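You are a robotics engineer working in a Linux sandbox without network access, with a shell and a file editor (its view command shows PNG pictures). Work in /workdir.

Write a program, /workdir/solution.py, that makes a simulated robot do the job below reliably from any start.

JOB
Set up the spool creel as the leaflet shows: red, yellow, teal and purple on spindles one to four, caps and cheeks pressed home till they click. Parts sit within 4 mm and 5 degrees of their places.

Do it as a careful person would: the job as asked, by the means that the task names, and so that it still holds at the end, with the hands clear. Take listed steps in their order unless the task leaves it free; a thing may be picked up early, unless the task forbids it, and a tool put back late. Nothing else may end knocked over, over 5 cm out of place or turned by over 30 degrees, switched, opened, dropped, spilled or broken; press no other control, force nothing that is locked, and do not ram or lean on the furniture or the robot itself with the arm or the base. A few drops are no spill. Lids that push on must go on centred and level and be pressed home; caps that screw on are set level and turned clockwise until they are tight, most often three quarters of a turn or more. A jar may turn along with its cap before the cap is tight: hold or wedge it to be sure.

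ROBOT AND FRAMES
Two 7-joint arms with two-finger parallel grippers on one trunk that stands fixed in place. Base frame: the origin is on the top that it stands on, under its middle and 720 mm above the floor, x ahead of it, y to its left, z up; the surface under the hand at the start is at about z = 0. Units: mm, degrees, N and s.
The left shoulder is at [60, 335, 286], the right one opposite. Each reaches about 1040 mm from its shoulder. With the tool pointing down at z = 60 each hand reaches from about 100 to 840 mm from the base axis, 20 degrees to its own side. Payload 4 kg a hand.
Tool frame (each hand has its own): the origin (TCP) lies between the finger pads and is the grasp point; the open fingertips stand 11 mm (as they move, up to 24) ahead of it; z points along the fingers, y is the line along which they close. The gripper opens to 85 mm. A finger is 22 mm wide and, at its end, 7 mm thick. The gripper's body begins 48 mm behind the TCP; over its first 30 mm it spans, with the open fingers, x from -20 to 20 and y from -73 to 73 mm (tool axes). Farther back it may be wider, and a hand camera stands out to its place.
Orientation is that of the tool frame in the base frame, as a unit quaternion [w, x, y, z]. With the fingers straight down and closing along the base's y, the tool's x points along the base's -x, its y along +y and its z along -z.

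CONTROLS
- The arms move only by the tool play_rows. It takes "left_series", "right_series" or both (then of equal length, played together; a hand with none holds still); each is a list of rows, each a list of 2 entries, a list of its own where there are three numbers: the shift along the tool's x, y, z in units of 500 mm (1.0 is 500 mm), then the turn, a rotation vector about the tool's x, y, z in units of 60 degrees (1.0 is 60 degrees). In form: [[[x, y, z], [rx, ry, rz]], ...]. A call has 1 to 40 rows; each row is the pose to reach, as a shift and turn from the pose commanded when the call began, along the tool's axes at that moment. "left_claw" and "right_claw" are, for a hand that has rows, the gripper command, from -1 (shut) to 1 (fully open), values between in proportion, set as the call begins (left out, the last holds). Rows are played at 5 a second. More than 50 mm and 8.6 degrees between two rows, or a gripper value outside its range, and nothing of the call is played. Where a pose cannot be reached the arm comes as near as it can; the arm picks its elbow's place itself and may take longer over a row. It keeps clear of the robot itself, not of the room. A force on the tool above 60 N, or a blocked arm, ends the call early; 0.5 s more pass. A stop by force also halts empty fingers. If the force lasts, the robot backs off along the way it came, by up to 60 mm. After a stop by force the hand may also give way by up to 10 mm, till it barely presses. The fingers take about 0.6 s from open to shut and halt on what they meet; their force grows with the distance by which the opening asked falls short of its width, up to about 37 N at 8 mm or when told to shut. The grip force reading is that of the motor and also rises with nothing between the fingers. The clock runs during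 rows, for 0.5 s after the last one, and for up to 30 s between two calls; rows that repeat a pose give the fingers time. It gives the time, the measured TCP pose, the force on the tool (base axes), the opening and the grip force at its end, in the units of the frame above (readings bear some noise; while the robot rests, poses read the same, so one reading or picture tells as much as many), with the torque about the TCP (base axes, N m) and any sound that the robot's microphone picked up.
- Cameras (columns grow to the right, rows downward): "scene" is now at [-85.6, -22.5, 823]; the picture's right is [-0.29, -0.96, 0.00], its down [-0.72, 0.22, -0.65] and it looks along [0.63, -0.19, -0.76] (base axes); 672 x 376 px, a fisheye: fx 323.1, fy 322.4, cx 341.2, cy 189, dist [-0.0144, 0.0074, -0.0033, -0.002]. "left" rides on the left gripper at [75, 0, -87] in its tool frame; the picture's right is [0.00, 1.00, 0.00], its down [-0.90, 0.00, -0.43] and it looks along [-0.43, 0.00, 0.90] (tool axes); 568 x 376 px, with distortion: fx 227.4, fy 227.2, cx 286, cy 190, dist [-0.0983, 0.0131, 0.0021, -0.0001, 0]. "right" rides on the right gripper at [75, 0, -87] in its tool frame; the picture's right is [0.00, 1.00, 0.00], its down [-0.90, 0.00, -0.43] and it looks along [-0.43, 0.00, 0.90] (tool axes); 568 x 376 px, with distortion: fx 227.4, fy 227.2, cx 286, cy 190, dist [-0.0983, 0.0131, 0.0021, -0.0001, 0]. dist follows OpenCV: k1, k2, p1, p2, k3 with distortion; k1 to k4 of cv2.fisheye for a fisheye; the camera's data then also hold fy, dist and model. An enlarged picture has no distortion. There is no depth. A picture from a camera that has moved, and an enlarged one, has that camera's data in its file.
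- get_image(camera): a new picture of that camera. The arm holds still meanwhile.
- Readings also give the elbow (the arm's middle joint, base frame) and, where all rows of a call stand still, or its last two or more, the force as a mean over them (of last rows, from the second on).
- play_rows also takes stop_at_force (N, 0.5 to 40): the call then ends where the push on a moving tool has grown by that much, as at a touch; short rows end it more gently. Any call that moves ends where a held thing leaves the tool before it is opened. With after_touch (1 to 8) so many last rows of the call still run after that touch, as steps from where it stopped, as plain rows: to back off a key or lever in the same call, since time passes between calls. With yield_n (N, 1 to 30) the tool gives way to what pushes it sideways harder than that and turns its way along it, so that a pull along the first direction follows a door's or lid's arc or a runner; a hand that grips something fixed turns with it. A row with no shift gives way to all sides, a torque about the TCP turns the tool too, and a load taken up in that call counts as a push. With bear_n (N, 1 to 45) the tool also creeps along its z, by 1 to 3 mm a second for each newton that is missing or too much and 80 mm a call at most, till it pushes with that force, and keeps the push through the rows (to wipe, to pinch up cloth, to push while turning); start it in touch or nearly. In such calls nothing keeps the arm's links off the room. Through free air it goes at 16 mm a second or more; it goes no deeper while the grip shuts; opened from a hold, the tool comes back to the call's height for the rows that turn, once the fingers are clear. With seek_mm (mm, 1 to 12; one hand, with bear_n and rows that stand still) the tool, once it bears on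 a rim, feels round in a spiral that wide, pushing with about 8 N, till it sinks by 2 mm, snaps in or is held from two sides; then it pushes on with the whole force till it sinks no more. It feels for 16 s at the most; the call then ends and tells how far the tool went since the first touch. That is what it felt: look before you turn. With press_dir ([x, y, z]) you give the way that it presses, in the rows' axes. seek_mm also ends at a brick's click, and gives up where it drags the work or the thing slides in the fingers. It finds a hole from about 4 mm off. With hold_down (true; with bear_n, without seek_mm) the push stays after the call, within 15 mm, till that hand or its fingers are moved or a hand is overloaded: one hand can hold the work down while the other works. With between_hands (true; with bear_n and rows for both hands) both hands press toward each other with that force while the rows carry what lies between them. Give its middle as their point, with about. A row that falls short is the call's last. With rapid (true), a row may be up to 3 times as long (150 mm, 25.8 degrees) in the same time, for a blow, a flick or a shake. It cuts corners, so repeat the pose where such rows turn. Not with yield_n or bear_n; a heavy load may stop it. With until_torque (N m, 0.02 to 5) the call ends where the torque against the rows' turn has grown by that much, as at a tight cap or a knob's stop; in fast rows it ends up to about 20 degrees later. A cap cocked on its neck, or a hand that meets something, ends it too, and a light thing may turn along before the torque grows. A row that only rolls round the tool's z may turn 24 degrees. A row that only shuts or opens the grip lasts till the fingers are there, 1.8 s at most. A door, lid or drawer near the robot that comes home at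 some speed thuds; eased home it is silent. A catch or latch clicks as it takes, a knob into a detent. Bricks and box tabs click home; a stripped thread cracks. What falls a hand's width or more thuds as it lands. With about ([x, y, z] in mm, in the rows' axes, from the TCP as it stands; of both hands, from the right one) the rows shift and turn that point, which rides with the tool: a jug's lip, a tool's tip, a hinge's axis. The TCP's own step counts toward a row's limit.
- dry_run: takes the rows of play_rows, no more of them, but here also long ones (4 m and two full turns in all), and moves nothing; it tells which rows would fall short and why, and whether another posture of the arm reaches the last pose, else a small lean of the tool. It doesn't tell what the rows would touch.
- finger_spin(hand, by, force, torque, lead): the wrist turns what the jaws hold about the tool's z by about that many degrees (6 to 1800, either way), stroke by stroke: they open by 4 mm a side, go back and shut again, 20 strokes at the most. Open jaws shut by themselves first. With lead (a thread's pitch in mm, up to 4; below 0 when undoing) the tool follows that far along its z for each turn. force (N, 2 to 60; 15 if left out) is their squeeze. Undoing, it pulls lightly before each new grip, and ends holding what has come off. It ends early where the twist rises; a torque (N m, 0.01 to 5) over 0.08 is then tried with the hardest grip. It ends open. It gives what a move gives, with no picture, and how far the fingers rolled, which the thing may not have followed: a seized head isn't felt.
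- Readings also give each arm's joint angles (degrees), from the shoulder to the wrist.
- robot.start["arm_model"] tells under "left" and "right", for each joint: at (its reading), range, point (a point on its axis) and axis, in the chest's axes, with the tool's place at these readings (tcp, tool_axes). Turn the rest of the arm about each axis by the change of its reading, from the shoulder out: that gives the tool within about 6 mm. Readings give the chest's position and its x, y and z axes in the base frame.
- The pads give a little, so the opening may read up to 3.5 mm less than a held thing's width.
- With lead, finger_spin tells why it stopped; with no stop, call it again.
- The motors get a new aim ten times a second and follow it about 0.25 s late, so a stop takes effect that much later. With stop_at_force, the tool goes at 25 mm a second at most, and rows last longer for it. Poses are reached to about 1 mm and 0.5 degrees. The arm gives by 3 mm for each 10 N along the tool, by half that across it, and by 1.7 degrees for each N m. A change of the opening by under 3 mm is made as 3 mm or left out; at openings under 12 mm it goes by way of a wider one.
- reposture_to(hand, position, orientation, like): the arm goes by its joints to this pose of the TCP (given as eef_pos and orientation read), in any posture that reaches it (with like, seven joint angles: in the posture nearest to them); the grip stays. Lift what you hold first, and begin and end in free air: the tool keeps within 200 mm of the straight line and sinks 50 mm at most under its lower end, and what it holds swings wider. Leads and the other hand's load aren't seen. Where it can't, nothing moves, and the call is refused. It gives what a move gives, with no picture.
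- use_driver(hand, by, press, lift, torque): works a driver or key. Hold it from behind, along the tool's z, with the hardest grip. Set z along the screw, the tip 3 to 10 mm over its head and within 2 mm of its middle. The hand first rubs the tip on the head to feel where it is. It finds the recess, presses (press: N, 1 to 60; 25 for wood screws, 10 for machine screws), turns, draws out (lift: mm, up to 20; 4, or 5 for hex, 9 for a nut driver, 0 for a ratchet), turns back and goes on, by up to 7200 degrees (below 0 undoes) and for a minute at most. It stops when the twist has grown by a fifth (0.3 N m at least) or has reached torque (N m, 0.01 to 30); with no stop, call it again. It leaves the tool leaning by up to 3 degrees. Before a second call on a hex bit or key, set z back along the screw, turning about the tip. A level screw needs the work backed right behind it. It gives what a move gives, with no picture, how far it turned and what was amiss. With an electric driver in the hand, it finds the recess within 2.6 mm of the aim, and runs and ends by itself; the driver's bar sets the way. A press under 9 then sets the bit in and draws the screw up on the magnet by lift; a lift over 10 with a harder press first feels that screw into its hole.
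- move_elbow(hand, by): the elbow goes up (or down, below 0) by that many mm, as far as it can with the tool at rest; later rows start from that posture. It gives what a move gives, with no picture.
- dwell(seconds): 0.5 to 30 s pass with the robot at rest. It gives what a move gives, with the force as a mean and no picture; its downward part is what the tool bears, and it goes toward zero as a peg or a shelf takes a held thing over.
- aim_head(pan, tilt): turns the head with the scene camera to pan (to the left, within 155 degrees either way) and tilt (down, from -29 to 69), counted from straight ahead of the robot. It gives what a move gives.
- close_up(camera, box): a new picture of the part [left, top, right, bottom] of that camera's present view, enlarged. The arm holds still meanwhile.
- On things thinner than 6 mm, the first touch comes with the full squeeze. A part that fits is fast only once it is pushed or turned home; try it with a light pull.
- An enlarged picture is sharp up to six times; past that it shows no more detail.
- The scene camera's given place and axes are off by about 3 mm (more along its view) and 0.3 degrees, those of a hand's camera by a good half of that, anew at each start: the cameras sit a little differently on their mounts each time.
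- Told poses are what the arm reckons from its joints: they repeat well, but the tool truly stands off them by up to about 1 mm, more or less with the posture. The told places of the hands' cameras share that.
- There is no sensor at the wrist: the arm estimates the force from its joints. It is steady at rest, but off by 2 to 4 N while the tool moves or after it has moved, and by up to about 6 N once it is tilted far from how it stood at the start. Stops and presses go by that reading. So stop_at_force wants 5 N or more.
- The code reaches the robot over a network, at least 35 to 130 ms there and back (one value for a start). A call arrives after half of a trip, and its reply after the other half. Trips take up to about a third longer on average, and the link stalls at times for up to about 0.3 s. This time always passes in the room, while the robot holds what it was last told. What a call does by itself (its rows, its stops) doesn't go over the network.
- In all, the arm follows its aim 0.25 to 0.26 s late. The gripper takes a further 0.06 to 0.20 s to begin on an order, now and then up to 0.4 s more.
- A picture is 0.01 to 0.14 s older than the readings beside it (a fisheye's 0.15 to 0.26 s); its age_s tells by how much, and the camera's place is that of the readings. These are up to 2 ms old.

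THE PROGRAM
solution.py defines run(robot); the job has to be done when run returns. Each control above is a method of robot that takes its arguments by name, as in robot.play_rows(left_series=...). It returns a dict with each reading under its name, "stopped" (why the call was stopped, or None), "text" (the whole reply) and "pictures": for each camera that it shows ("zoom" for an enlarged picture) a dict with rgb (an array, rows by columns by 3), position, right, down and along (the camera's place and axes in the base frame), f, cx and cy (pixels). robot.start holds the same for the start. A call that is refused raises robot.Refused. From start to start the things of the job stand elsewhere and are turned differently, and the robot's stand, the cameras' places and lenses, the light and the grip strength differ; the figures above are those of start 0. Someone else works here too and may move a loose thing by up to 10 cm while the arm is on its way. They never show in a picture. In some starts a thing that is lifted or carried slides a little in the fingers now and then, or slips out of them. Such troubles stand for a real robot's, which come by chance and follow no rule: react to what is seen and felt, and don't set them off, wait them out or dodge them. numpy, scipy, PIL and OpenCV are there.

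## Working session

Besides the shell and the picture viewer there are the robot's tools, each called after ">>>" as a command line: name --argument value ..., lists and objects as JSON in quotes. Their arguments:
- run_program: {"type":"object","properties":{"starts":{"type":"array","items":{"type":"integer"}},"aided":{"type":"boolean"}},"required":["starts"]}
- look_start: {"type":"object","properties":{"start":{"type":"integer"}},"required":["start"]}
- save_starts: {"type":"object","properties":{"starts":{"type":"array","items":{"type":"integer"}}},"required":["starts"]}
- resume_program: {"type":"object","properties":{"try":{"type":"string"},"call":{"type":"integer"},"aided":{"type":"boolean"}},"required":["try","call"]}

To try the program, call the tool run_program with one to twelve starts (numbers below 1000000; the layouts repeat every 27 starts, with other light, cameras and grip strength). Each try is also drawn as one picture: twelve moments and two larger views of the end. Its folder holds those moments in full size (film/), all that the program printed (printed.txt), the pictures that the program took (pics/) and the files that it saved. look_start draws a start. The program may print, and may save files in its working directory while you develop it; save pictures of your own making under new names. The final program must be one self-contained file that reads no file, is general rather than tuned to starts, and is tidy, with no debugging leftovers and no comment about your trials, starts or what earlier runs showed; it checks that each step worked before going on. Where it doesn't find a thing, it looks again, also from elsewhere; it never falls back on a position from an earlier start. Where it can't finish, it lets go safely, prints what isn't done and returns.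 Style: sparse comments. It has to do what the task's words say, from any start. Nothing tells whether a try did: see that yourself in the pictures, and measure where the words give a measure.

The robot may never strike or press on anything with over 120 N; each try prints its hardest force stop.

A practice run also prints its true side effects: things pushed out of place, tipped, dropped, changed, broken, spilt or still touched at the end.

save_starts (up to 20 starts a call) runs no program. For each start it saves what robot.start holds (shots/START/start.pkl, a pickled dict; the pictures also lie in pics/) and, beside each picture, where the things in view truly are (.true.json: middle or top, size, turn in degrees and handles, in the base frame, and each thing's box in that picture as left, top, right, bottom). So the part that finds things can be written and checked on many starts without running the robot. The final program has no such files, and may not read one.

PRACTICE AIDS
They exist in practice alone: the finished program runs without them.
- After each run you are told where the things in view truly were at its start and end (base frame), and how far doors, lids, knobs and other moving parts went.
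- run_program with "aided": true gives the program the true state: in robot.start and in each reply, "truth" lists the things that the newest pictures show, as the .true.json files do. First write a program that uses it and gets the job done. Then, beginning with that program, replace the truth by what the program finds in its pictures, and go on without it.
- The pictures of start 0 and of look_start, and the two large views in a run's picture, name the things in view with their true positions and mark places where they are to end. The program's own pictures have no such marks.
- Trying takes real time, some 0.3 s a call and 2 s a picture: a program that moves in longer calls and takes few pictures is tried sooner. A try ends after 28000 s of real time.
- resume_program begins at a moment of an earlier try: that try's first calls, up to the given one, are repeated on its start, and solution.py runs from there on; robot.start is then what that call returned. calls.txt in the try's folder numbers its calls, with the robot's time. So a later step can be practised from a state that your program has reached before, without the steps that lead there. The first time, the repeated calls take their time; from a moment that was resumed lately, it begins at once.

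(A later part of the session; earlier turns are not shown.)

```bash
cd /workdir && cat src/e_hand.py src/g_plan.py
```

```text
class Hopeless(Exception):
    """The job can't be finished."""


class Hiccup(Exception):
    """A step did not work out; it may be tried again."""


class Refusal(Hiccup):
    """The robot won't make a move."""


class Awkward(Hiccup):
    """The part in the fingers has to be set down and taken anew."""


class Lost(Hiccup):
    """A part is not where it was taken to be."""

    def __init__(self, part, how):
        super().__init__(f"the {part.name} {how}")
        self.part = part


def pointing_down(yaw, tilt=0.0):
    """The tool's orientation. Its camera looks toward yaw; a positive tilt brings the camera over the TCP."""
    return turn(z=yaw) @ turn(y=180 + tilt)


class Hand:
    """One hand's moves and pictures, and what it holds."""

    def __init__(self, robot, side, reading, sounds):
        self.robot, self.side, self.reading, self.sounds = robot, side, reading, sounds
        self.arm = Arm(robot.start, side)
        self.correction, self.calibrated = np.eye(4), False
        self.held, self.grasp = None, None

    def call(self, control, **arguments):
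        try:
            reply = getattr(self.robot, control)(**arguments)
        except self.robot.Refused as refusal:
            raise Refusal(f"{control} was refused: {refusal}") from None
        self.reading.update(reply)
        self.sounds += re.findall("snap|pop", str(reply.get("heard")))
        if self.held and ("left the tool" in str(reply.get("stopped")) or self.gap < self.grasp.width / 2 - 1):
            load, self.held = self.load, None
            raise Lost(load, "slipped out of the fingers")
        return reply

    @property
    def pose(self):
        T = shift(*self.reading[self.side + "_eef_pos"])
        T[:3, :3] = Rotation.from_quat(np.roll(self.reading[self.side + "_orientation"], -1)).as_matrix()
        return T

    @property
    def joints(self):
        return np.array(self.reading[self.side + "_joint angles"], float)

    @property
    def gap(self):
        return self.reading[self.side + "_finger_gap"]

    @property
    def load(self):
        """What it holds, where that is now."""
        return self.held.at(self.pose @ self.held.pose)

    def balls(self):
        """The hand and its load, in the tool's frame."""
        load = [place_balls(self.held.pose, self.held.solid.balls)] if self.held else []
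        return np.concatenate([hand_balls(round(self.gap)), *load])

    def lowest(self, pose):
        """The height of the lowest point of the hand and its load, with the tool at that pose."""
        balls = place_balls(pose, self.balls())
        return (balls[:, 2] - balls[:, 3]).min()

    def links(self, joints=None):
        T, points, _ = (a[0] for a in self.arm.forward((self.joints if joints is None else joints)[None]))
        return [rod(points[1], points[3], 52), rod(points[3], points[5], 48), rod(points[5], apply(T, -150 * UP), 48),
                Thing(Solid(Piece((-56, 98), 46, (-178, -80)), Piece(20, 75, (-97, 24))), T)]

    def series(self, goals, step, rest):
        start = here = self.pose
        poses = []
        for goal in goals:
            n = int(max(apart(here, goal) / step, np.linalg.norm(rotvec(inv(here) @ goal)) / 6)) + 1
            poses += [blend(here, goal, (i + 1) / n) for i in range(n)]
            here = goal
        steps = [inv(start) @ T for T in poses + poses[-1:] * rest]
        return {self.side + "_series": [[(S[:3, 3] / 500).tolist(), (rotvec(S) / 60).tolist()] for S in steps[:40]]}

    def move(self, *goals, step=20.0, rest=1, **options):
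        """Straight lines through the goals."""
        return self.call("play_rows", **self.series(goals, step, rest), **options)

    def approach(self, *goals, **options):
        """The same, gently, where nothing should be met."""
        met = self.move(*goals, stop_at_force=10, **options)["stopped"]
        if met or apart(self.pose, goals[-1]) > 3.5:
            raise Hiccup("the hand met something" if met else "the arm falls short")

    def settle(self, goal, within=0.6):
        """To the goal, and then by what it still falls short."""
        for _ in range(3):
            self.move(goal, step=15.0, rest=2)
            if apart(self.pose @ shift(z=40), goal @ shift(z=40)) < within:
                break

    def open(self, opening, rest=4):
        return self.call("play_rows", **{self.side + "_series": [[[0, 0, 0], [0, 0, 0]]] * rest,
                                         self.side + "_claw": float(np.clip(opening / 42.5 - 1, -1, 1))})

    def swing(self, start, goal):
        """By the joints from one posture to another, in hops that stay near a straight line."""
        poses = self.arm.forward(np.linspace(start, goal, 9))[0]
        path, span = poses[:, :3, 3], np.abs(goal - start).max()
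        bulge = np.linalg.norm(path - np.linspace(path[0], path[-1], 9), axis=1).max()
        if bulge < 90 and path[:, 2].min() > path[[0, -1], 2].min() - 30 and span < 130:
            orientation = np.roll(Rotation.from_matrix(poses[-1, :3, :3]).as_quat(), 1)
            with contextlib.suppress(*[Refusal] * int(span > 20)):
                reply = self.call("reposture_to", hand=self.side, position=path[-1].tolist(),
                                  orientation=orientation.tolist(), like=goal.tolist())
                if reply["stopped"]:
                    raise Hiccup(reply["stopped"])
                return
        self.swing(start, (start + goal) / 2)
        self.swing((start + goal) / 2, goal)

    def look(self, points=None, margin=0.0):
        """A picture of its camera, enlarged to hold these points."""
        eye, T = self.robot.start["pictures"][self.side], self.pose
        size = np.array(eye["rgb"].shape[1::-1], float)
        low, high = np.zeros(2), size
        if points is not None:
            p = (apply(inv(T), points) - LENS) @ LENS_AXES.T
            p[:, 2] = np.maximum(p[:, 2], 0.55 * np.linalg.norm(p[:, :2], axis=1))
            K = np.array([[eye["f"], 0, eye["cx"]], [0, eye["fy"], eye["cy"]], [0, 0, 1]])
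            pixels = cv2.projectPoints(p, np.zeros(3), np.zeros(3), K, np.array(eye["dist"], float))[0][:, 0]
            pad = margin * eye["f"] / p[:, 2:]
            low, high = np.clip((pixels - pad).min(0), 0, size), np.clip((pixels + pad).max(0), 0, size)
            half = size / 2 * np.clip(((high - low) / size).max(), 1 / 6, 1)
            middle = np.clip((low + high) / 2, half, size - half)
            low, high = middle - half, middle + half
        reply = self.call("close_up", camera=self.side, box=[int(round(v)) for v in (*low, *high)])
        return View(reply["pictures"]["zoom"], T @ self.correction @ inv(T), [Thing(fingers(round(self.gap)), T)])


# ---------------------------------------------------------------- choosing postures and ways

PARKED = np.array([0, -25, 0, 50, 0, 55, 90.0])
CARRY = 138.0


def crowding(gaps, ample, least):
    """A cost that grows as the gaps shrink, and is infinite where one is too small."""
    return np.where(gaps.min(-1) < least, np.inf, (np.clip(1 - gaps / ample, 0, None) ** 2).sum(-1) * 8)


def lift_of(part):
    """How far a part has to rise to pass over everything."""
    return max(CARRY - part.corners()[:, 2].min(), 12)


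def upward(lows, rise):
    """Tracks: for each pose, those on the way straight up from it."""
    return np.stack([shift(z=rise * t) @ lows for t in (0, 0.08, 0.2, 0.35, 0.55, 0.75, 1)], 1)


def aside(poses, ahead):
    """The tool moved so that its camera sees what was under the load."""
    across = unit(poses[..., :3, 1] * [1, 1, 0])
    moved = poses.copy()
    moved[..., :3, 3] += ahead * np.cross(across, UP) + 22 * across
    return moved


def from_above(tools):
    return (tools[:, 2, 2] < -0.5) & (np.abs(tools[:, 2, 1]) < 0.5)


class Planner:
    def __init__(self, bench):
        self.bench = bench
        self.tried, self.shunned = [], []

    def around(self, hand):
        """What the links of this hand's arm have to keep clear of."""
        return self.bench.obstacles(self.bench.posts[self.bench.hands.index(hand)], *self.bench.parts)

    def stances(self, hand, tracks, cost):
        """The best posture at the end of each track of tool poses, with its cost."""
        best, postures = np.full(len(tracks), np.inf), np.zeros((len(tracks), 7))
        things = self.around(hand) + [link for h in self.bench.hands if h is not hand for link in h.links(PARKED)]
        for third in range(-75, 76, 15):
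            joints, room = hand.arm.inverse(tracks.reshape(-1, 4, 4), third)
            joints, room = joints.reshape(len(tracks), -1, 7), room.reshape(len(tracks), -1).min(1)
            here = cost + crowding(room[:, None], 40, 5) + (third / 45) ** 2 + (np.ptp(joints, axis=1).max(1) / 40) ** 2
            for side, posture in self.shunned:
                here += 12 * (side == hand.side) * np.exp(-(np.abs(joints[:, -1] - posture).max(1) / 25) ** 2)
            live = np.flatnonzero(here < best)
            if len(live):
                balls = hand.arm.link_balls(joints[live][:, [0, -1]].reshape(-1, 7)).reshape(len(live), -1, 4)
                here = here[live] + crowding(clearance(balls, things, 70), 70, 12)
                better = live[here < best[live]]
                best[better], postures[better] = here[here < best[live]], joints[better, -1]
        return best, postures

    def room_for(self, tracks, gap, *without, least=0.5):
        """The cost of how near the hand comes to things along each track."""
        gaps = clearance(place_balls(tracks, hand_balls(round(min(gap, 85)))), self.bench.obstacles(*without), 18)
        return crowding(gaps, 18, least) + crowding(gaps, 3, least) / 2 + (tracks[:, 0, 2, 1] / 0.3) ** 2

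    def placings(self, part, grasp, tool, *without):
        """The ways to set a part down at its pose, with the tool so in its frame: its poses, the tracks and their costs."""
        kind = kind_of(part.name)
        seats = (part.pose @ kind.turns)[from_above(part.pose @ kind.turns @ tool)]
        if not len(seats):
            return seats, seats, np.array([np.inf])
        tracks = upward(shift(z=grasp.let_go) @ seats @ tool, lift_of(part) - grasp.let_go)
        tracks = np.concatenate([tracks, aside(tracks[:, -1:], -15 if kind.long else 40)], 1)
        return seats, tracks, self.room_for(tracks, grasp.width + kind.slack, *without, least=-1.5)

    def pick(self, part, seat, *without):
        """The cost, hand, posture over the part, turn of the part and grasp that suit both the part and its seat."""
        kind, best = kind_of(part.name), (np.inf,)
        for grasp in sorted(kind.grasps, key=lambda grasp: grasp.cost):
            turns = kind.turns[from_above(part.pose @ kind.turns @ grasp.pose)]
            if not len(turns) or grasp.cost > best[0]:
                continue
            ups = upward(part.pose @ turns @ grasp.pose, lift_of(part))
            up_cost = self.room_for(ups, grasp.opening, part, *without)
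            if not np.isfinite(up_cost.min()):
                continue
            _, downs, down_cost = self.placings(part.at(seat), grasp, grasp.pose, part, *without)
            for hand in self.bench.hands if np.isfinite(down_cost.min()) else ():
                (a, starts), (b, ends) = self.stances(hand, ups, up_cost), self.stances(hand, downs, down_cost)
                total = (a + np.abs(starts - hand.joints).max(1) / 200)[:, None] + b + grasp.cost
                total += np.abs(starts[:, None] - ends).max(2) / 120
                if total.min() < best[0]:
                    i = total.min(1).argmin()
                    best = total.min(), hand, starts[i], turns[i], grasp
        return best

    def place(self, hand, seat):
        """The posture beside the seat, and the part's pose in it."""
        seats, tracks, cost = self.placings(hand.held.at(seat), hand.grasp, inv(hand.held.pose))
        if np.isfinite(cost.min()):
            cost, postures = self.stances(hand, tracks, cost)
            cost += np.abs(postures - hand.joints).max(1) / 120
        if not np.isfinite(cost.min()):
            raise Awkward(f"the {hand.held.name} can't be set down as it is held")
        return postures[cost.argmin()], seats[cost.argmin()]

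    def resting_places(self, part):
        """Poses in which the part could stand or lie in the clear, the handiest first."""
        bench, kind = self.bench, kind_of(part.name)
        low, high = bench.spots.min(0) + [140, 70, -1], bench.spots.max(0) - [140, 70, -1]
        spots = bench.spots[np.all((bench.spots > low) & (bench.spots < high), axis=1) & ~bench.unseen]
        others, rests = bench.things(part) + bench.room[1:], []
        for lie, turns in ((kind.upright, ANY_WAY[:1 if kind.free is ROUND else 12:3]), (kind.flat, ANY_WAY[::3])):
            poses = np.array([shift(*spot) @ T @ lie for spot in spots for T in turns])
            room = clearance(place_balls(poses, part.boxed(0).solid.balls), others, 70).min(1)
            worth = room - np.linalg.norm(poses[:, :3, 3] - part.middle, axis=1) / 25 - np.abs(poses[:, 1, 3]) / 15
            chosen = []
            for pose in poses[room > 15][np.argsort(-worth[room > 15])]:
                if all(apart(pose, other) > 110 or np.linalg.norm(rotvec(inv(other) @ pose)) > 1 for other in chosen):
                    chosen.append(pose)
            rests += chosen[:8 * len(turns)]
        return rests

    def relay(self, part, seat):
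        """A resting place from which the part can go to its seat or be stood up, and the plan to take it there."""
        rests = self.resting_places(part)
        for rest in rests:
            cost, *plan = self.pick(part, rest)
            if np.isfinite(cost) and any(np.isfinite(self.pick(part.at(rest), goal, part)[0]) for goal in [seat, *rests[:4]]):
                return rest, plan
        raise Lost(part, "lies where the fingers can't take it")

    def vantage(self, hand, point, distance, seen_from=(), part=None):
        """A posture from which the hand's camera sees the point, and from another side than before. A part there is
        to be hidden little, and to be seen in depth from the two sides together."""
        back = shift(*-(LENS + distance * unit(np.array([-0.25, 0, 1]))))
        poses = np.concatenate([shift(*point) @ ANY_WAY @ pointing_down(0, tilt) @ back for tilt in (-30, -15, 0, 15, 35)])
        eyes = poses[:, :3] @ [*LENS, 1]
        cost = crowding(clearance(place_balls(poses, hand.balls()), self.bench.obstacles(), 60), 60, 25)
        cost += 6 * (1 + poses[:, 2, 2])
        for T in seen_from:
            cost += 5 * np.maximum(0, poses[:, :3, 1] @ T[:3, 1]) ** 2
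            if part:
                line = T[:3, 1] if kind_of(part.name).free is ROUND else part.pose[:3, 0]
                cost += 25 * np.exp(-(np.cross(unit(eyes - point), unit(apply(T, LENS) - point)) @ line / 0.35) ** 2)
        if part:
            marks = apply(part.pose, np.random.default_rng(0).choice(part.solid.outline(1e3 * UP)[0], 24))
            hidden = [thing.hides(np.tile(marks, (len(eyes), 1)), np.repeat(eyes, 24, 0)) for thing in self.bench.things(part)]
            cost += 40 * np.any(hidden, 0).reshape(-1, 24).mean(1)
        cost, postures = self.stances(hand, poses[:, None], cost)
        cost += np.abs(postures - hand.joints).max(1) / 120
        return cost.min(), postures[cost.argmin()]

    def pressing(self, part):
        """The hand, its posture over a part, and the pose in which its shut fingertips rest on the part."""
        top = part.pose @ shift(z=part.solid.high[2]) @ kind_of(part.name).turns
        tools = np.concatenate([top @ pointing_down(yaw, tilt) @ shift(-11 * np.sign(tilt), 0, -fingertip(0))
                                for yaw, tilt in ((0, 0), (25, 0), (-25, 0), (0, 15), (0, -15))])
        tracks = upward(tools, CARRY - top[0, 2, 3])
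        room, options = self.room_for(tracks, 0, *self.bench.fallen, least=-1.5) + 600 * (1 + tools[:, 2, 2]), []
        for hand in self.bench.hands:
            cost, postures = self.stances(hand, tracks, room)
            cost += np.abs(postures - hand.joints).max(1) / 40
            options.append((cost.min(), hand, postures[cost.argmin()], tools[cost.argmin()]))
        cost, *best = min(options, key=lambda option: option[0])
        if not np.isfinite(cost):
            raise Hiccup(f"the fingers can't get at the {part.name} to press it")
        return best

    def is_free(self, hand, way):
        """Whether the arm may swing through these postures; near their ends it may be as close to things as it is there."""
        joints = np.concatenate([np.linspace(a, b, int(np.abs(b - a).max() / 3) + 2) for a, b in zip(way, way[1:])])
        poses = hand.arm.forward(joints)[0]
        other = [link for h in self.bench.hands if h is not hand for link in h.links()]
        low = Thing(Solid(Piece(3000, 3000, (-500, 75))), np.eye(4))
        gone = np.r_[0, np.cumsum(np.abs(np.diff(joints, axis=0)).max(1))][:, None]
        for balls, things in ((place_balls(poses, hand.balls()), self.bench.obstacles() + other + [low]),
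                              (hand.arm.link_balls(joints), self.around(hand) + other)):
            gaps = clearance(balls, things, 25)
            need = np.minimum(np.minimum(gaps[0] + 0.3 * gone, gaps[-1] + 0.3 * (gone[-1] - gone)) - 3, 18)
            if np.any(gaps < need):
                return False
        return True

    def ways(self, hand, goal):
        """Lists of postures that lead to the goal, the plainest first."""
        start = hand.joints
        yield [start, goal]

        def lifted(joints, by):
            higher, room = hand.arm.inverse(shift(z=by) @ hand.arm.forward(joints[None])[0], joints[2])
            return higher[0] if room[0] > 2 else joints

        for by in (40, 100, 200, 300):
            yield [start, lifted((start + goal) / 2, by), goal]
            yield [start, lifted(start, by), lifted(goal, by), goal]
        random = np.random.default_rng(0)
        for k in range(150):
            a, b = lifted(start, random.uniform(0, 300)), lifted(goal, random.uniform(0, 300))
            middle = lifted(a + (b - a) * random.uniform(size=7), 100) + random.normal(size=7) * (5 + k / 8)
            yield [start, a, np.clip(middle, *(hand.arm.limits + [5, -5]).T), b, goal]

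    def travel(self, hand, goal):
        if np.abs(hand.joints - goal).max() < 1:
            return
        way = next((way for way in self.ways(hand, goal) if self.is_free(hand, way)), None)
        if way is None:
            raise Awkward("the arm finds no free way")
        for a, b in zip(way, way[1:]):
            if np.abs(b - a).max() > 0.5:
                hand.swing(a, b)

    def go(self, hand, goal):
        """Takes this arm to a posture, with the other one out of its way."""
        self.tried = [(hand.side, goal)]
        for other in self.bench.hands:
            if other is not hand and np.abs(other.joints - PARKED).max() > 8:
                self.travel(other, PARKED)
        self.travel(hand, goal)
```

```bash
cd /workdir && cat src/f_bench.py src/d_arm.py
```

```text
# ---------------------------------------------------------------- how each kind of part is handled

@dataclasses.dataclass
class Grasp:
    pose: np.ndarray        # of the tool in the part's frame
    width: float
    opening: float          # of the fingers as they come down
    cost: float
    let_go: float           # height over the seat at which the fingers open


def grasps(width, height, depth, tilts, cost=0.0, let_go=0.0, ways=(np.eye(4),)):
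    """Grasps whose fingertips reach depth beyond the point at that height on the part's axis, the best tilt first.
    They close along the part's y, unless other ways are given."""
    return [Grasp(shift(z=height) @ way @ pointing_down(0, tilt) @ shift(z=depth - fingertip(width)),
                  width, width + spare, cost + 0.7 * rank + extra, let_go)
            for way in ways for spare, extra in ((13, 0), (5, 25)) for rank, tilt in enumerate(tilts)]


@dataclasses.dataclass
class Kind:
    solid: Solid
    grasps: list
    turns: np.ndarray       # that leave the part the same
    free: tuple             # 0 for the turn that can't be seen
    entry: float            # height over its seat at which it meets the spindle, slot or notch
    flat: np.ndarray        # how it lies when it has fallen over
    hop: float = 2.5        # the step in which it feels for the way in
    slide: tuple = (2.5, 0.4, 2)    # how it may shift in the fingers: along them, across and down
    slack: float = 7.0      # how much the fingers open to let go
    clicks: bool = False

    @property
    def upright(self):
        return shift(z=-self.solid.low[2])

    @property
    def long(self):
        return bool(self.solid.radius > 100)


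ANY_WAY = np.array([turn(z=yaw) for yaw in range(0, 360, 15)])
TWO_WAYS = ANY_WAY[::12]
EITHER_END = np.concatenate([ANY_WAY, shift(z=70) @ turn(x=180) @ ANY_WAY])
ROLLED = np.concatenate([TWO_WAYS @ turn(x=roll) for roll in (0, -8, 8, -14, 14, -20, 20, -28, 28)])
ROUND, ANGULAR = (1, 1, 1, 1, 1, 0), (1, 1, 1, 1, 1, 1)
SLANTS = (45, -45, 55, -35, 35, -55, 90)
EDGEWISE, ENDWISE = [turn(z=90)], [turn(x=roll) @ shift(x) for x in (0, -6, 6) for roll in (90, -90)]
GRASPS = {
    "washer": [*grasps(38, 2.5, 3, (32, 26, 40), let_go=6), *grasps(38, 0, 0.5, (0,), 12, let_go=25),
               *grasps(38, 2.5, 0, (-20, -35, 50), 30, let_go=25)],
    "spool": [*grasps(51.5, 55, 15, (0, 12, -12, 25, 38)), *grasps(49, 40, 12, SLANTS, 8),
              *grasps(70, 35, 8, (0,), 15, ways=ENDWISE[:1])],
    "cap": [*grasps(21, 10, 6, (0, 12, -12)), *grasps(21, 11.5, 2.5, SLANTS + (25, -25), 8),
            *grasps(21, 9, 2.5, (90, -90), 20, ways=[shift(z=-5), shift(z=5)]),
            *grasps(19.8, 9.9, 3, (0,), 20, ways=ENDWISE), *grasps(21, 7, 2.5, (135, -135, 125, -125), 20),
            *grasps(24, 9, 3, (0,), 50, ways=[turn(x=roll) for roll in (45, -45, 135, -135)])],
    "cheek": [*grasps(12, 45, 15, (0, 12, -12, 25, 38)), *grasps(12, 28, -10, (45, -45, 55, -55), 12),
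              *grasps(72, 32, -1.5, (45, -45, 135, -135), 12, ways=EDGEWISE),
              *grasps(72, 28, 1.5, (90, -90, 70, -70, 110, -110), 20, ways=EDGEWISE),
              *grasps(40, -13, 1.5, (90, -90, 70, -70, 110, -110), 20, ways=EDGEWISE),
              *grasps(71.3, 22.6, 1.5, (0, 20, -20), 20, ways=ENDWISE[:2])],
    "reed": grasps(6, 48, 14, (20, 28, 12, 0)),
    "bar": [*grasps(9.5, 0, 6, (12, 0, 22), let_go=3),
            *grasps(9.5, 0, 2, (0, 20, -20), 30, let_go=3, ways=[shift(x) for x in (0, -45, 45, -88, 88)])],
}
KINDS = {
    "washer": Kind(WASHER, GRASPS["washer"], ANY_WAY, ROUND, TIP - 25.5, np.eye(4)),
    "spool": Kind(SPOOL, GRASPS["spool"], EITHER_END, ROUND, TIP - 30, shift(-35, 0, 24.6) @ turn(y=90)),
    "cap": Kind(CAP, GRASPS["cap"], ANY_WAY, ROUND, TIP - 103.5, shift(-10, 0, 10.4) @ turn(y=90), clicks=True),
    "cheek": Kind(CHEEK, GRASPS["cheek"], TWO_WAYS, ANGULAR, 14, shift(z=6) @ turn(x=-90),
                  hop=1.4, slide=(1.2, 0.4, 1.5), clicks=True),
    "reed": Kind(REED, GRASPS["reed"], TWO_WAYS, ANGULAR, 46, shift(0, -31, 7.2) @ turn(x=-90), hop=2, slide=(1, 0.4, 5)),
    "bar": Kind(BAR, GRASPS["bar"], ROLLED, (1, 1, 1, 0, 1, 1), 22, shift(z=8.3), hop=2, slide=(2.5, 0.4, 1), slack=3),
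}
OFF_SHADOW = ANY_WAY[::4] @ shift(5)    # a cap's shadow draws its pattern to one side
ALSO_RESTS = {"cap": [*OFF_SHADOW, *ANY_WAY[::2] @ KINDS["cap"].flat, shift(z=19.8) @ turn(x=180)],
              "cheek": [shift(z=36) @ turn(y=angle) @ shift(z=-22.6) for angle in (90, -90, 180)]}
STEPS = [*[("washer", shift(x, y, 25.5)) for x, y in SPINDLES],
         *[(yarn + " spool", shift(x, y, 30)) for yarn, (x, y) in zip(YARNS, SPINDLES)],
         *[("cap", shift(x, y, 103.5)) for x, y in SPINDLES],
         *[("cheek", shift(x, y, 24.5) @ turn(z=90)) for x, y in SLOTS],
         ("reed", shift(0, -40, 36.5)),
         *[("bar", shift(0, y, 65.5)) for y in (-19, -61)]]
IN_RACK = [*[("cheek", shift(x, y, 19.5)) for x, y in CHEEK_PLACES], ("reed", shift(0, -85, 16)),
           *[("bar", shift(0, y, 21)) for y in (25.5, -29.5)]]
FIXTURES = {"leaflet": LEAFLET, "base": BASE, "rack": RACK, "board": BOARD}
TABLE, WIDTH = ((-60, 740), (-800, 800)), 1236


def kind_of(name):
    return KINDS[name.split()[-1]]


def new_part(name, pose):
    return Thing(kind_of(name).solid, pose, name)


def misplacement(part, seat):
    """How far a part is from lying in that seat, whichever way round: the larger of its mm and its degrees."""
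    kind, middle = kind_of(part.name), shift(*part.solid.middle)
    offs = [numbers(inv(seat @ middle) @ part.pose @ T @ middle) * kind.free for T in kind.turns]
    return np.linalg.norm(np.reshape(offs, (-1, 2, 3)), axis=2).max(1).min()


def leeway(part, shifts, turns, axes=np.eye(3)):
    """A spread for fitting in the part's own axes, from one along and about other axes."""
    shares = (axes @ part.pose[:3, :3]).T ** 2
    return np.sqrt(np.r_[shares @ np.square(shifts), shares @ np.square(turns)]) * kind_of(part.name).free


def on_table(pose):
    return shift(*pose[:2, 3]) @ turn(z=yaw_of(pose))


class Bench:
    """What stands on the table, as last seen. Loose parts stand upright by themselves; the others that are still to
    be fitted are in the rack or have fallen. Placed parts are kept in the base's frame."""

    def __init__(self, hands):
        self.hands = hands
        self.posts = [Thing(POST, shift(*hand.arm.shoulder[:2])) for hand in hands]
        self.mast = Thing(MAST_FOOT, np.eye(4))
        self.room = [Thing(Solid(Piece(3000, 3000, (-500, 0))), np.eye(4)),
                     rod(np.array([0, 0, 90]), np.array([-100, 0, 800]), 25),
                     rod(np.array([-100, -30, 800]), np.array([-100, 30, 800]), 70)]
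        self.fixtures, self.scores, self.studied = {}, {}, set()
        self.spots = grid((0, 680), (-760, 760), 40.0).reshape(-1, 3)
        self.unseen = np.ones(len(self.spots), bool)
        self.loose, self.racked, self.fallen, self.placed = [], [], [], []

    @property
    def base(self):
        return self.fixtures["base"]

    @property
    def parts(self):
        return self.fallen + self.racked + self.loose

    def forget(self, part):
        for parts in (self.loose, self.racked, self.fallen):
            parts[:] = [p for p in parts if p is not part]

    def remaining(self):
        return [(name, seat) for name, seat in STEPS if not any(apart(part.pose, seat) < 1 for part in self.placed)]

    def named(self, name):
        return [part for part in self.parts if part.name == name]

    def assembled(self):
        return [part.at(self.base.pose @ part.pose) for part in self.placed]

    def things(self, *without):
        everything = [*self.fixtures.values(), *self.parts, self.mast, *self.posts]
        return [t for t in everything if t not in without] + self.assembled()

    def obstacles(self, *without):
        """The same with the room; the base comes piece by piece, so that each spindle counts by itself."""
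        base = self.fixtures.get("base")
        bits = [Thing(Solid(p), base.pose) for p in BASE.pieces if not p.cut] if base else []
        return self.things(base, *without) + bits + self.room

    def on_top(self, part):
        return np.abs(self.spots - part.middle)[:, :2].max(1).min() < 70

    def has_room_for(self, part, overlap):
        """Whether this part would be over the table, and nothing else is known to be there."""
        edges = apply(part.pose, part.solid.outline(1e3 * UP)[0])
        others = self.things(part, self.fixtures["rack"], self.fixtures["leaflet"]) + self.room[:1]
        known = any(t.solid is part.solid and np.linalg.norm(t.middle - part.middle) < 13 for t in others)
        in_the_open = self.on_top(part) and self.fixtures["leaflet"].distance(part.middle) > 2
        return in_the_open and not known and all(t.distance(edges).min() > -overlap for t in others)

    def level_at(self, point, name):
        """The height of what a part at this place would rest on."""
        level = 0.0
        for fixture, top in (("board", 8), ("rack", 6), ("base", DECK)):
            if fixture in self.fixtures:
                spot = apply(inv(self.fixtures[fixture].pose), point)
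                if FIXTURES[fixture].pieces[0].distance(spot * [1, 1, 0] + UP) < 0:
                    level = top
                if (fixture, name) == ("board", "washer") and np.linalg.norm(spot[:2] - PEGS, axis=1).min() < 16:
                    level = 16
        return level

    def find_fixtures(self, views):
        for name, solid in FIXTURES.items():
            if self.scores.get(name, 0) < 1.8 * PATTERNS[name].least:
                area = ((350, 740), (-500, 500)) if name == "leaflet" else TABLE
                for score, pose in PATTERNS[name].search(views, *area)[:1]:
                    if score > self.scores.get(name, 0):
                        self.fixtures[name], self.scores[name] = Thing(solid, pose, name), score
                        if name == "rack":
                            self.racked = [new_part(part, pose @ place) for part, place in IN_RACK]

    def find_walls(self, views):
        x, y = self.fixtures["leaflet"].middle[:2]
        far = PATTERNS["far wall"].search(views, (x + 90, x + 230), (y + 480, y + 480))[0][1][0, 3]
        side = PATTERNS["side wall"].search(views, (500, 500), (-900, -400))[0][1][1, 3]
        self.spots = self.spots[(self.spots[:, 0] < far - 40) & (np.abs(self.spots[:, 1] - side - WIDTH / 2) < WIDTH / 2 - 20)]
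        self.unseen = np.ones(len(self.spots), bool)
        self.room += [Thing(Solid(Piece((far - 10, 3000), 3000, 3000)), np.eye(4)),
                      Thing(Solid(Piece(3000, (-3000, side + 3), 3000)), np.eye(4))]

    def yarn_of(self, views, pose):
        """The colour of the spool at this pose, if its side shows."""
        angles = np.radians(np.arange(0, 360, 10))
        side = apply(pose, [(25 * np.cos(a), 25 * np.sin(a), z) for a in angles for z in range(12, 62, 8)])
        shares = np.zeros(len(YARNS))
        for view in views:
            seen = side[view.sees(side, [Thing(SPOOL, pose)])]
            if len(seen) > 5:
                shares = np.maximum(shares, [view.likeness(yarn, seen[None]).mean() for yarn in YARNS])
        return YARNS[shares.argmax()] if shares.max() > 0.2 else None

    def sightings(self, views, name, pattern, x, y):
        """Scores and poses of a pattern, each on the level that a part would rest on there."""
        for score, pose in PATTERNS[pattern].search(views, x, y, 16 if name == "washer" else 0):
            level = self.level_at(pose[:3, 3], name)
            middle = apply(pose, [0, 0, PATTERNS[pattern].marks[0][1]])
            middle = views[0].on_level(views[0].project(middle), middle[2] - pose[2, 3] + level)
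            yield score, shift(*middle[:2], level) @ turn(z=yaw_of(pose))

    def take_stock(self, views, x=TABLE[0], y=TABLE[1]):
        """Brings the list of loose parts up to date with what these views show of that area."""
        screens = self.things(*self.parts) + [part.boxed(10) for part in self.racked + self.fallen]
        screens += [link for hand in self.hands for link in hand.links()[:2]]
        taken = [thing.boxed(3) for thing in self.things(*self.parts, self.fixtures.get("board"))]

        def shows(part, screens, margin):
            top = apply(part.pose, [[a, b, 1.2] for a, b in ((0.6, 0), (-0.6, 0), (0, 0.6), (0, -0.6))] * part.solid.high)
            return np.any([view.sees(top, screens, margin) for view in views], 0).mean()

        found = []
        for name in ("spool", "washer", "cap"):
            for score, pose in self.sightings(views, name, name, x, y):
                part = new_part(name, pose)
                if name == "spool":
                    yarn = self.yarn_of(views, pose)
                    known = [p.name for p in self.loose if p.solid is SPOOL and apart(p.pose, pose) < 15]
                    part.name = f"{yarn} spool" if yarn else known[0] if known and score > 0.5 else None
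                if part.name and all(t.distance(part.middle) > 0 for t in taken) and shows(part, screens + found, 0) > 0.6:
                    starts = [pose, *pose @ OFF_SHADOW] if name == "cap" else [pose]
                    part.pose, share = best_of(fit(views, part.at(T), (6, 6, 0.3, 0, 0, 0), screens + found) for T in starts)
                    if share > 0.62 and self.on_top(part):
                        found.append(part)
                        self.scores[part] = score * share
        for old in self.loose:
            inside = x[0] + 15 < old.middle[0] < x[1] - 15 and y[0] + 15 < old.middle[1] < y[1] - 15
            again = any(p.solid is old.solid and apart(p.pose, old.pose) < 22 for p in found)
            if not again and not (inside and shows(old, screens + found, 20) == 1):
                found.append(old)
        self.loose = found
        within = np.all((self.spots[:, :2] > (x[0], y[0])) & (self.spots[:, :2] < (x[1], y[1])), axis=1)
        self.unseen &= ~(within & np.any([view.sees(self.spots + 10 * UP, screens + found, 10) for view in views], 0))

    def guesses(self, view, name, x, y):
        """The ways that a stray part of that name might stand or lie in this area of a picture."""
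        kind, short = kind_of(name), name.split()[-1]
        if short in PATTERNS:
            rests = [kind.upright, *ALSO_RESTS.get(short, ())]
            for _, pose in list(self.sightings([view], short, short, x, y))[:5]:
                if short != "spool" or name.startswith(self.yarn_of([view], pose) or ""):
                    yield from (pose @ rest for rest in rests)
        if "flat " + name in PATTERNS:
            for _, pose in list(self.sightings([view], name, "flat " + name, x, y))[:6]:
                yield from (shift(z=z) @ pose @ kind.flat for z in ((0, 12, 24) if pose[2, 3] == 6 else (0,)))
        yield from (self.fixtures["rack"].pose @ place for part, place in IN_RACK if part == name)
        cocked = [shift(z=10) @ turn(y=s * 690 / kind.solid.high[0]) for s in (-1, 1) if kind.free is not ROUND]
        yield from (self.base.pose @ seat @ T for part, seat in self.remaining() if part == name for T in [np.eye(4), *cocked])


# ---------------------------------------------------------------- the robot's own shape

LENS = np.array([75.0, 0.0, -87.0])
LENS_AXES = np.array([[0, 1, 0], [-0.902, 0, -0.432], [-0.432, 0, 0.902]])
POST = Solid(Piece(47, 47, (0, 335), axis=2))
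MAST_FOOT = Solid(Piece(50, 50, (0, 75), axis=2), Piece((-65, 75), 27, (70, 110)))


def fingertip(gap):
    """How far the fingertips stand ahead of the TCP at this opening."""
    return np.sqrt(57 ** 2 - (gap / 2 - 6) ** 2) - 33


@functools.lru_cache(None)
def fingers(gap):
    h, t = gap / 2, fingertip(gap)
    pieces = [Piece(20, 63 + 0.14 * gap, (-97, -49), drawn=False)]
    for s in (-1, 1):
        def side(a, b):
            return sorted((s * a, s * b))
        pieces += [Piece(11, side(h, h + 6.5), (t - 37.5, t)),
                   Piece(8, side(h + 1, h + 10.8), (t - 43, t - 6.5), drawn=False),
                   Piece(8, side(h + 1, h + 12.7), (t - 43, t - 9), drawn=False),
                   Piece(15, side(h - 1, h + 30), (t - 57, t - 43), drawn=False),
                   Piece(19, side(max(h - 12, 0), min(h + 46, 75)), (t - 76, t - 56), drawn=False)]
    return Solid(*pieces, step=1.5)


@functools.lru_cache(None)
def hand_balls(gap):
    rest = Solid(Piece(38, 38, (-172, -96), axis=2), Piece((-56, -34), 16, (-125, -80)),
                 Piece((63, 98), 13, (-117, -81)), Piece((35, 70), 9, (-128, -102)),
                 Piece((30, 80), 46, (-178, -128)), Piece(46, 46, (-355, -165), axis=2))
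    return np.concatenate([fingers(gap).balls, rest.balls])


def place_balls(poses, balls):
    """Balls given in a frame, at each of that frame's poses."""
    centres = balls[:, :3] @ np.swapaxes(poses[..., :3, :3], -1, -2) + poses[..., None, :3, 3]
    return np.concatenate([centres, np.broadcast_to(balls[:, 3:], (*centres.shape[:-1], 1))], -1)


def clearance(balls, things, far):
    """The least gap, up to far, between each set of balls and each thing."""
    x, y, z, r = np.ascontiguousarray(balls.reshape(-1, 4).T)
    lows, highs = [c - r - far for c in (x, y, z)], [c + r + far for c in (x, y, z)]
    span = np.min(lows, 1), np.max(highs, 1)
    gaps = np.full((len(balls), len(things)), float(far))
    for k, thing in enumerate(things):
        low, high = thing.corners().min(0), thing.corners().max(0)
        if np.all(span[0] < high) and np.all(span[1] > low):
            near = np.flatnonzero(np.all([(lows[a] < high[a]) & (highs[a] > low[a]) for a in range(3)], 0))
            d = thing.distance(np.c_[x[near], y[near], z[near]]) - r[near]
            np.minimum.at(gaps[:, k], near // (len(r) // len(balls)), d)
    return gaps


def rod(a, b, radius):
    length = np.linalg.norm(b - a)
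    T = shift(*a)
    T[:3, :3] = Rotation.align_vectors([b - a], [UP])[0].as_matrix()
    return Thing(Solid(Piece(radius, radius, (-radius, length + radius), axis=2)), T)


class Arm:
    """Kinematics of one arm, elbow up; its third joint is the free choice."""

    def __init__(self, start, side):
        model = start["arm_model"][side]
        chest = shift(*start["chest position"])
        chest[:3, :3] = np.array(start["chest axes"], float).T
        self.axes, self.points = unit(np.array(model["axis"]) @ chest[:3, :3].T), apply(chest, model["point"])
        self.at, self.limits = np.array(model["at"]), np.array(model["range"], float)
        self.limits[0] = -125, 125      # farther round, the arm gets behind the mast
        self.tool = shift(*model["tcp"])
        self.tool[:3, :3] = np.array(model["tool_axes"]).T
        self.tool = chest @ self.tool
        tool, points, axes = (a[0] for a in self.forward(np.zeros((1, 7))))
        self.signs, self.upright = np.sign(axes.sum(1)), tool[:3, :3]
        self.shoulder = np.r_[points[0, :2], points[1, 2]]
        self.lengths = np.diff([*points[1::2, 2], tool[2, 3]])

    def forward(self, joints):
        T = np.tile(np.eye(4), (len(joints), 1, 1))
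        points, axes = [], []
        for point, axis, angle in zip(self.points, self.axes, np.radians(joints - self.at).T):
            points.append(T[:, :3, :3] @ point + T[:, :3, 3])
            axes.append(T[:, :3, :3] @ axis)
            T[:, :3, :3] = T[:, :3, :3] @ Rotation.from_rotvec(np.outer(angle, axis)).as_matrix()
            T[:, :3, 3] = points[-1] - T[:, :3, :3] @ point
        return T @ self.tool, np.stack(points, 1), np.stack(axes, 1)

    def inverse(self, poses, third):
        """Joint angles for each pose, and how far they stay from their limits (negative: out of reach)."""
        upper, fore, hand = self.lengths
        w = poses[:, :3, 3] - hand * poses[:, :3, 2] - self.shoulder
        cos = ((w ** 2).sum(1) - upper ** 2 - fore ** 2) / (2 * upper * fore)
        q4 = np.arccos(np.clip(cos, -1, 1))
        q3 = np.radians(third) * self.signs[2] + np.zeros(len(w))
        a, b, c = fore * np.sin(q4) * np.cos(q3), fore * np.sin(q4) * np.sin(q3), upper + fore * np.cos(q4)
        out = np.sqrt(np.maximum(w[:, 0] ** 2 + w[:, 1] ** 2 - b ** 2, 0))
        q1 = np.arctan2(w[:, 1], w[:, 0]) - np.arctan2(b, out)
        q2 = np.arctan2(out, w[:, 2]) - np.arctan2(a, c)
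        elbow = Rotation.from_euler("ZYZ", np.c_[q1, q2, q3]) * Rotation.from_rotvec(np.outer(q4, [0, 1, 0]))
        M = elbow.as_matrix().transpose(0, 2, 1) @ poses[:, :3, :3] @ self.upright.T
        wrist = np.arctan2(M[:, 1, 2], M[:, 0, 2]), np.arccos(np.clip(M[:, 2, 2], -1, 1)), np.arctan2(M[:, 2, 1], -M[:, 2, 0])
        joints = np.degrees(np.stack([q1, q2, q3, q4, *wrist], 1)) * self.signs
        room = np.minimum(joints - self.limits[:, 0], self.limits[:, 1] - joints)
        room[:, 3] = np.minimum(room[:, 3] * 1.5, joints[:, 3] - 14)
        room[:, 5] = np.minimum(room[:, 5], joints[:, 5] - 8)
        return joints, np.where(out > 60, room.min(1), -1)

    def link_balls(self, joints):
        points = self.forward(joints)[1]
        t = np.linspace(0, 1, 8)[:, None]
        centres = np.concatenate([points[:, 1, None] * (1 - t[2:]) + points[:, 3, None] * t[2:],
                                  points[:, 3, None] * (1 - t[1:]) + points[:, 5, None] * t[1:]], 1)
        return np.concatenate([centres, np.full((*centres.shape[:2], 1), 58.0)], 2)
```

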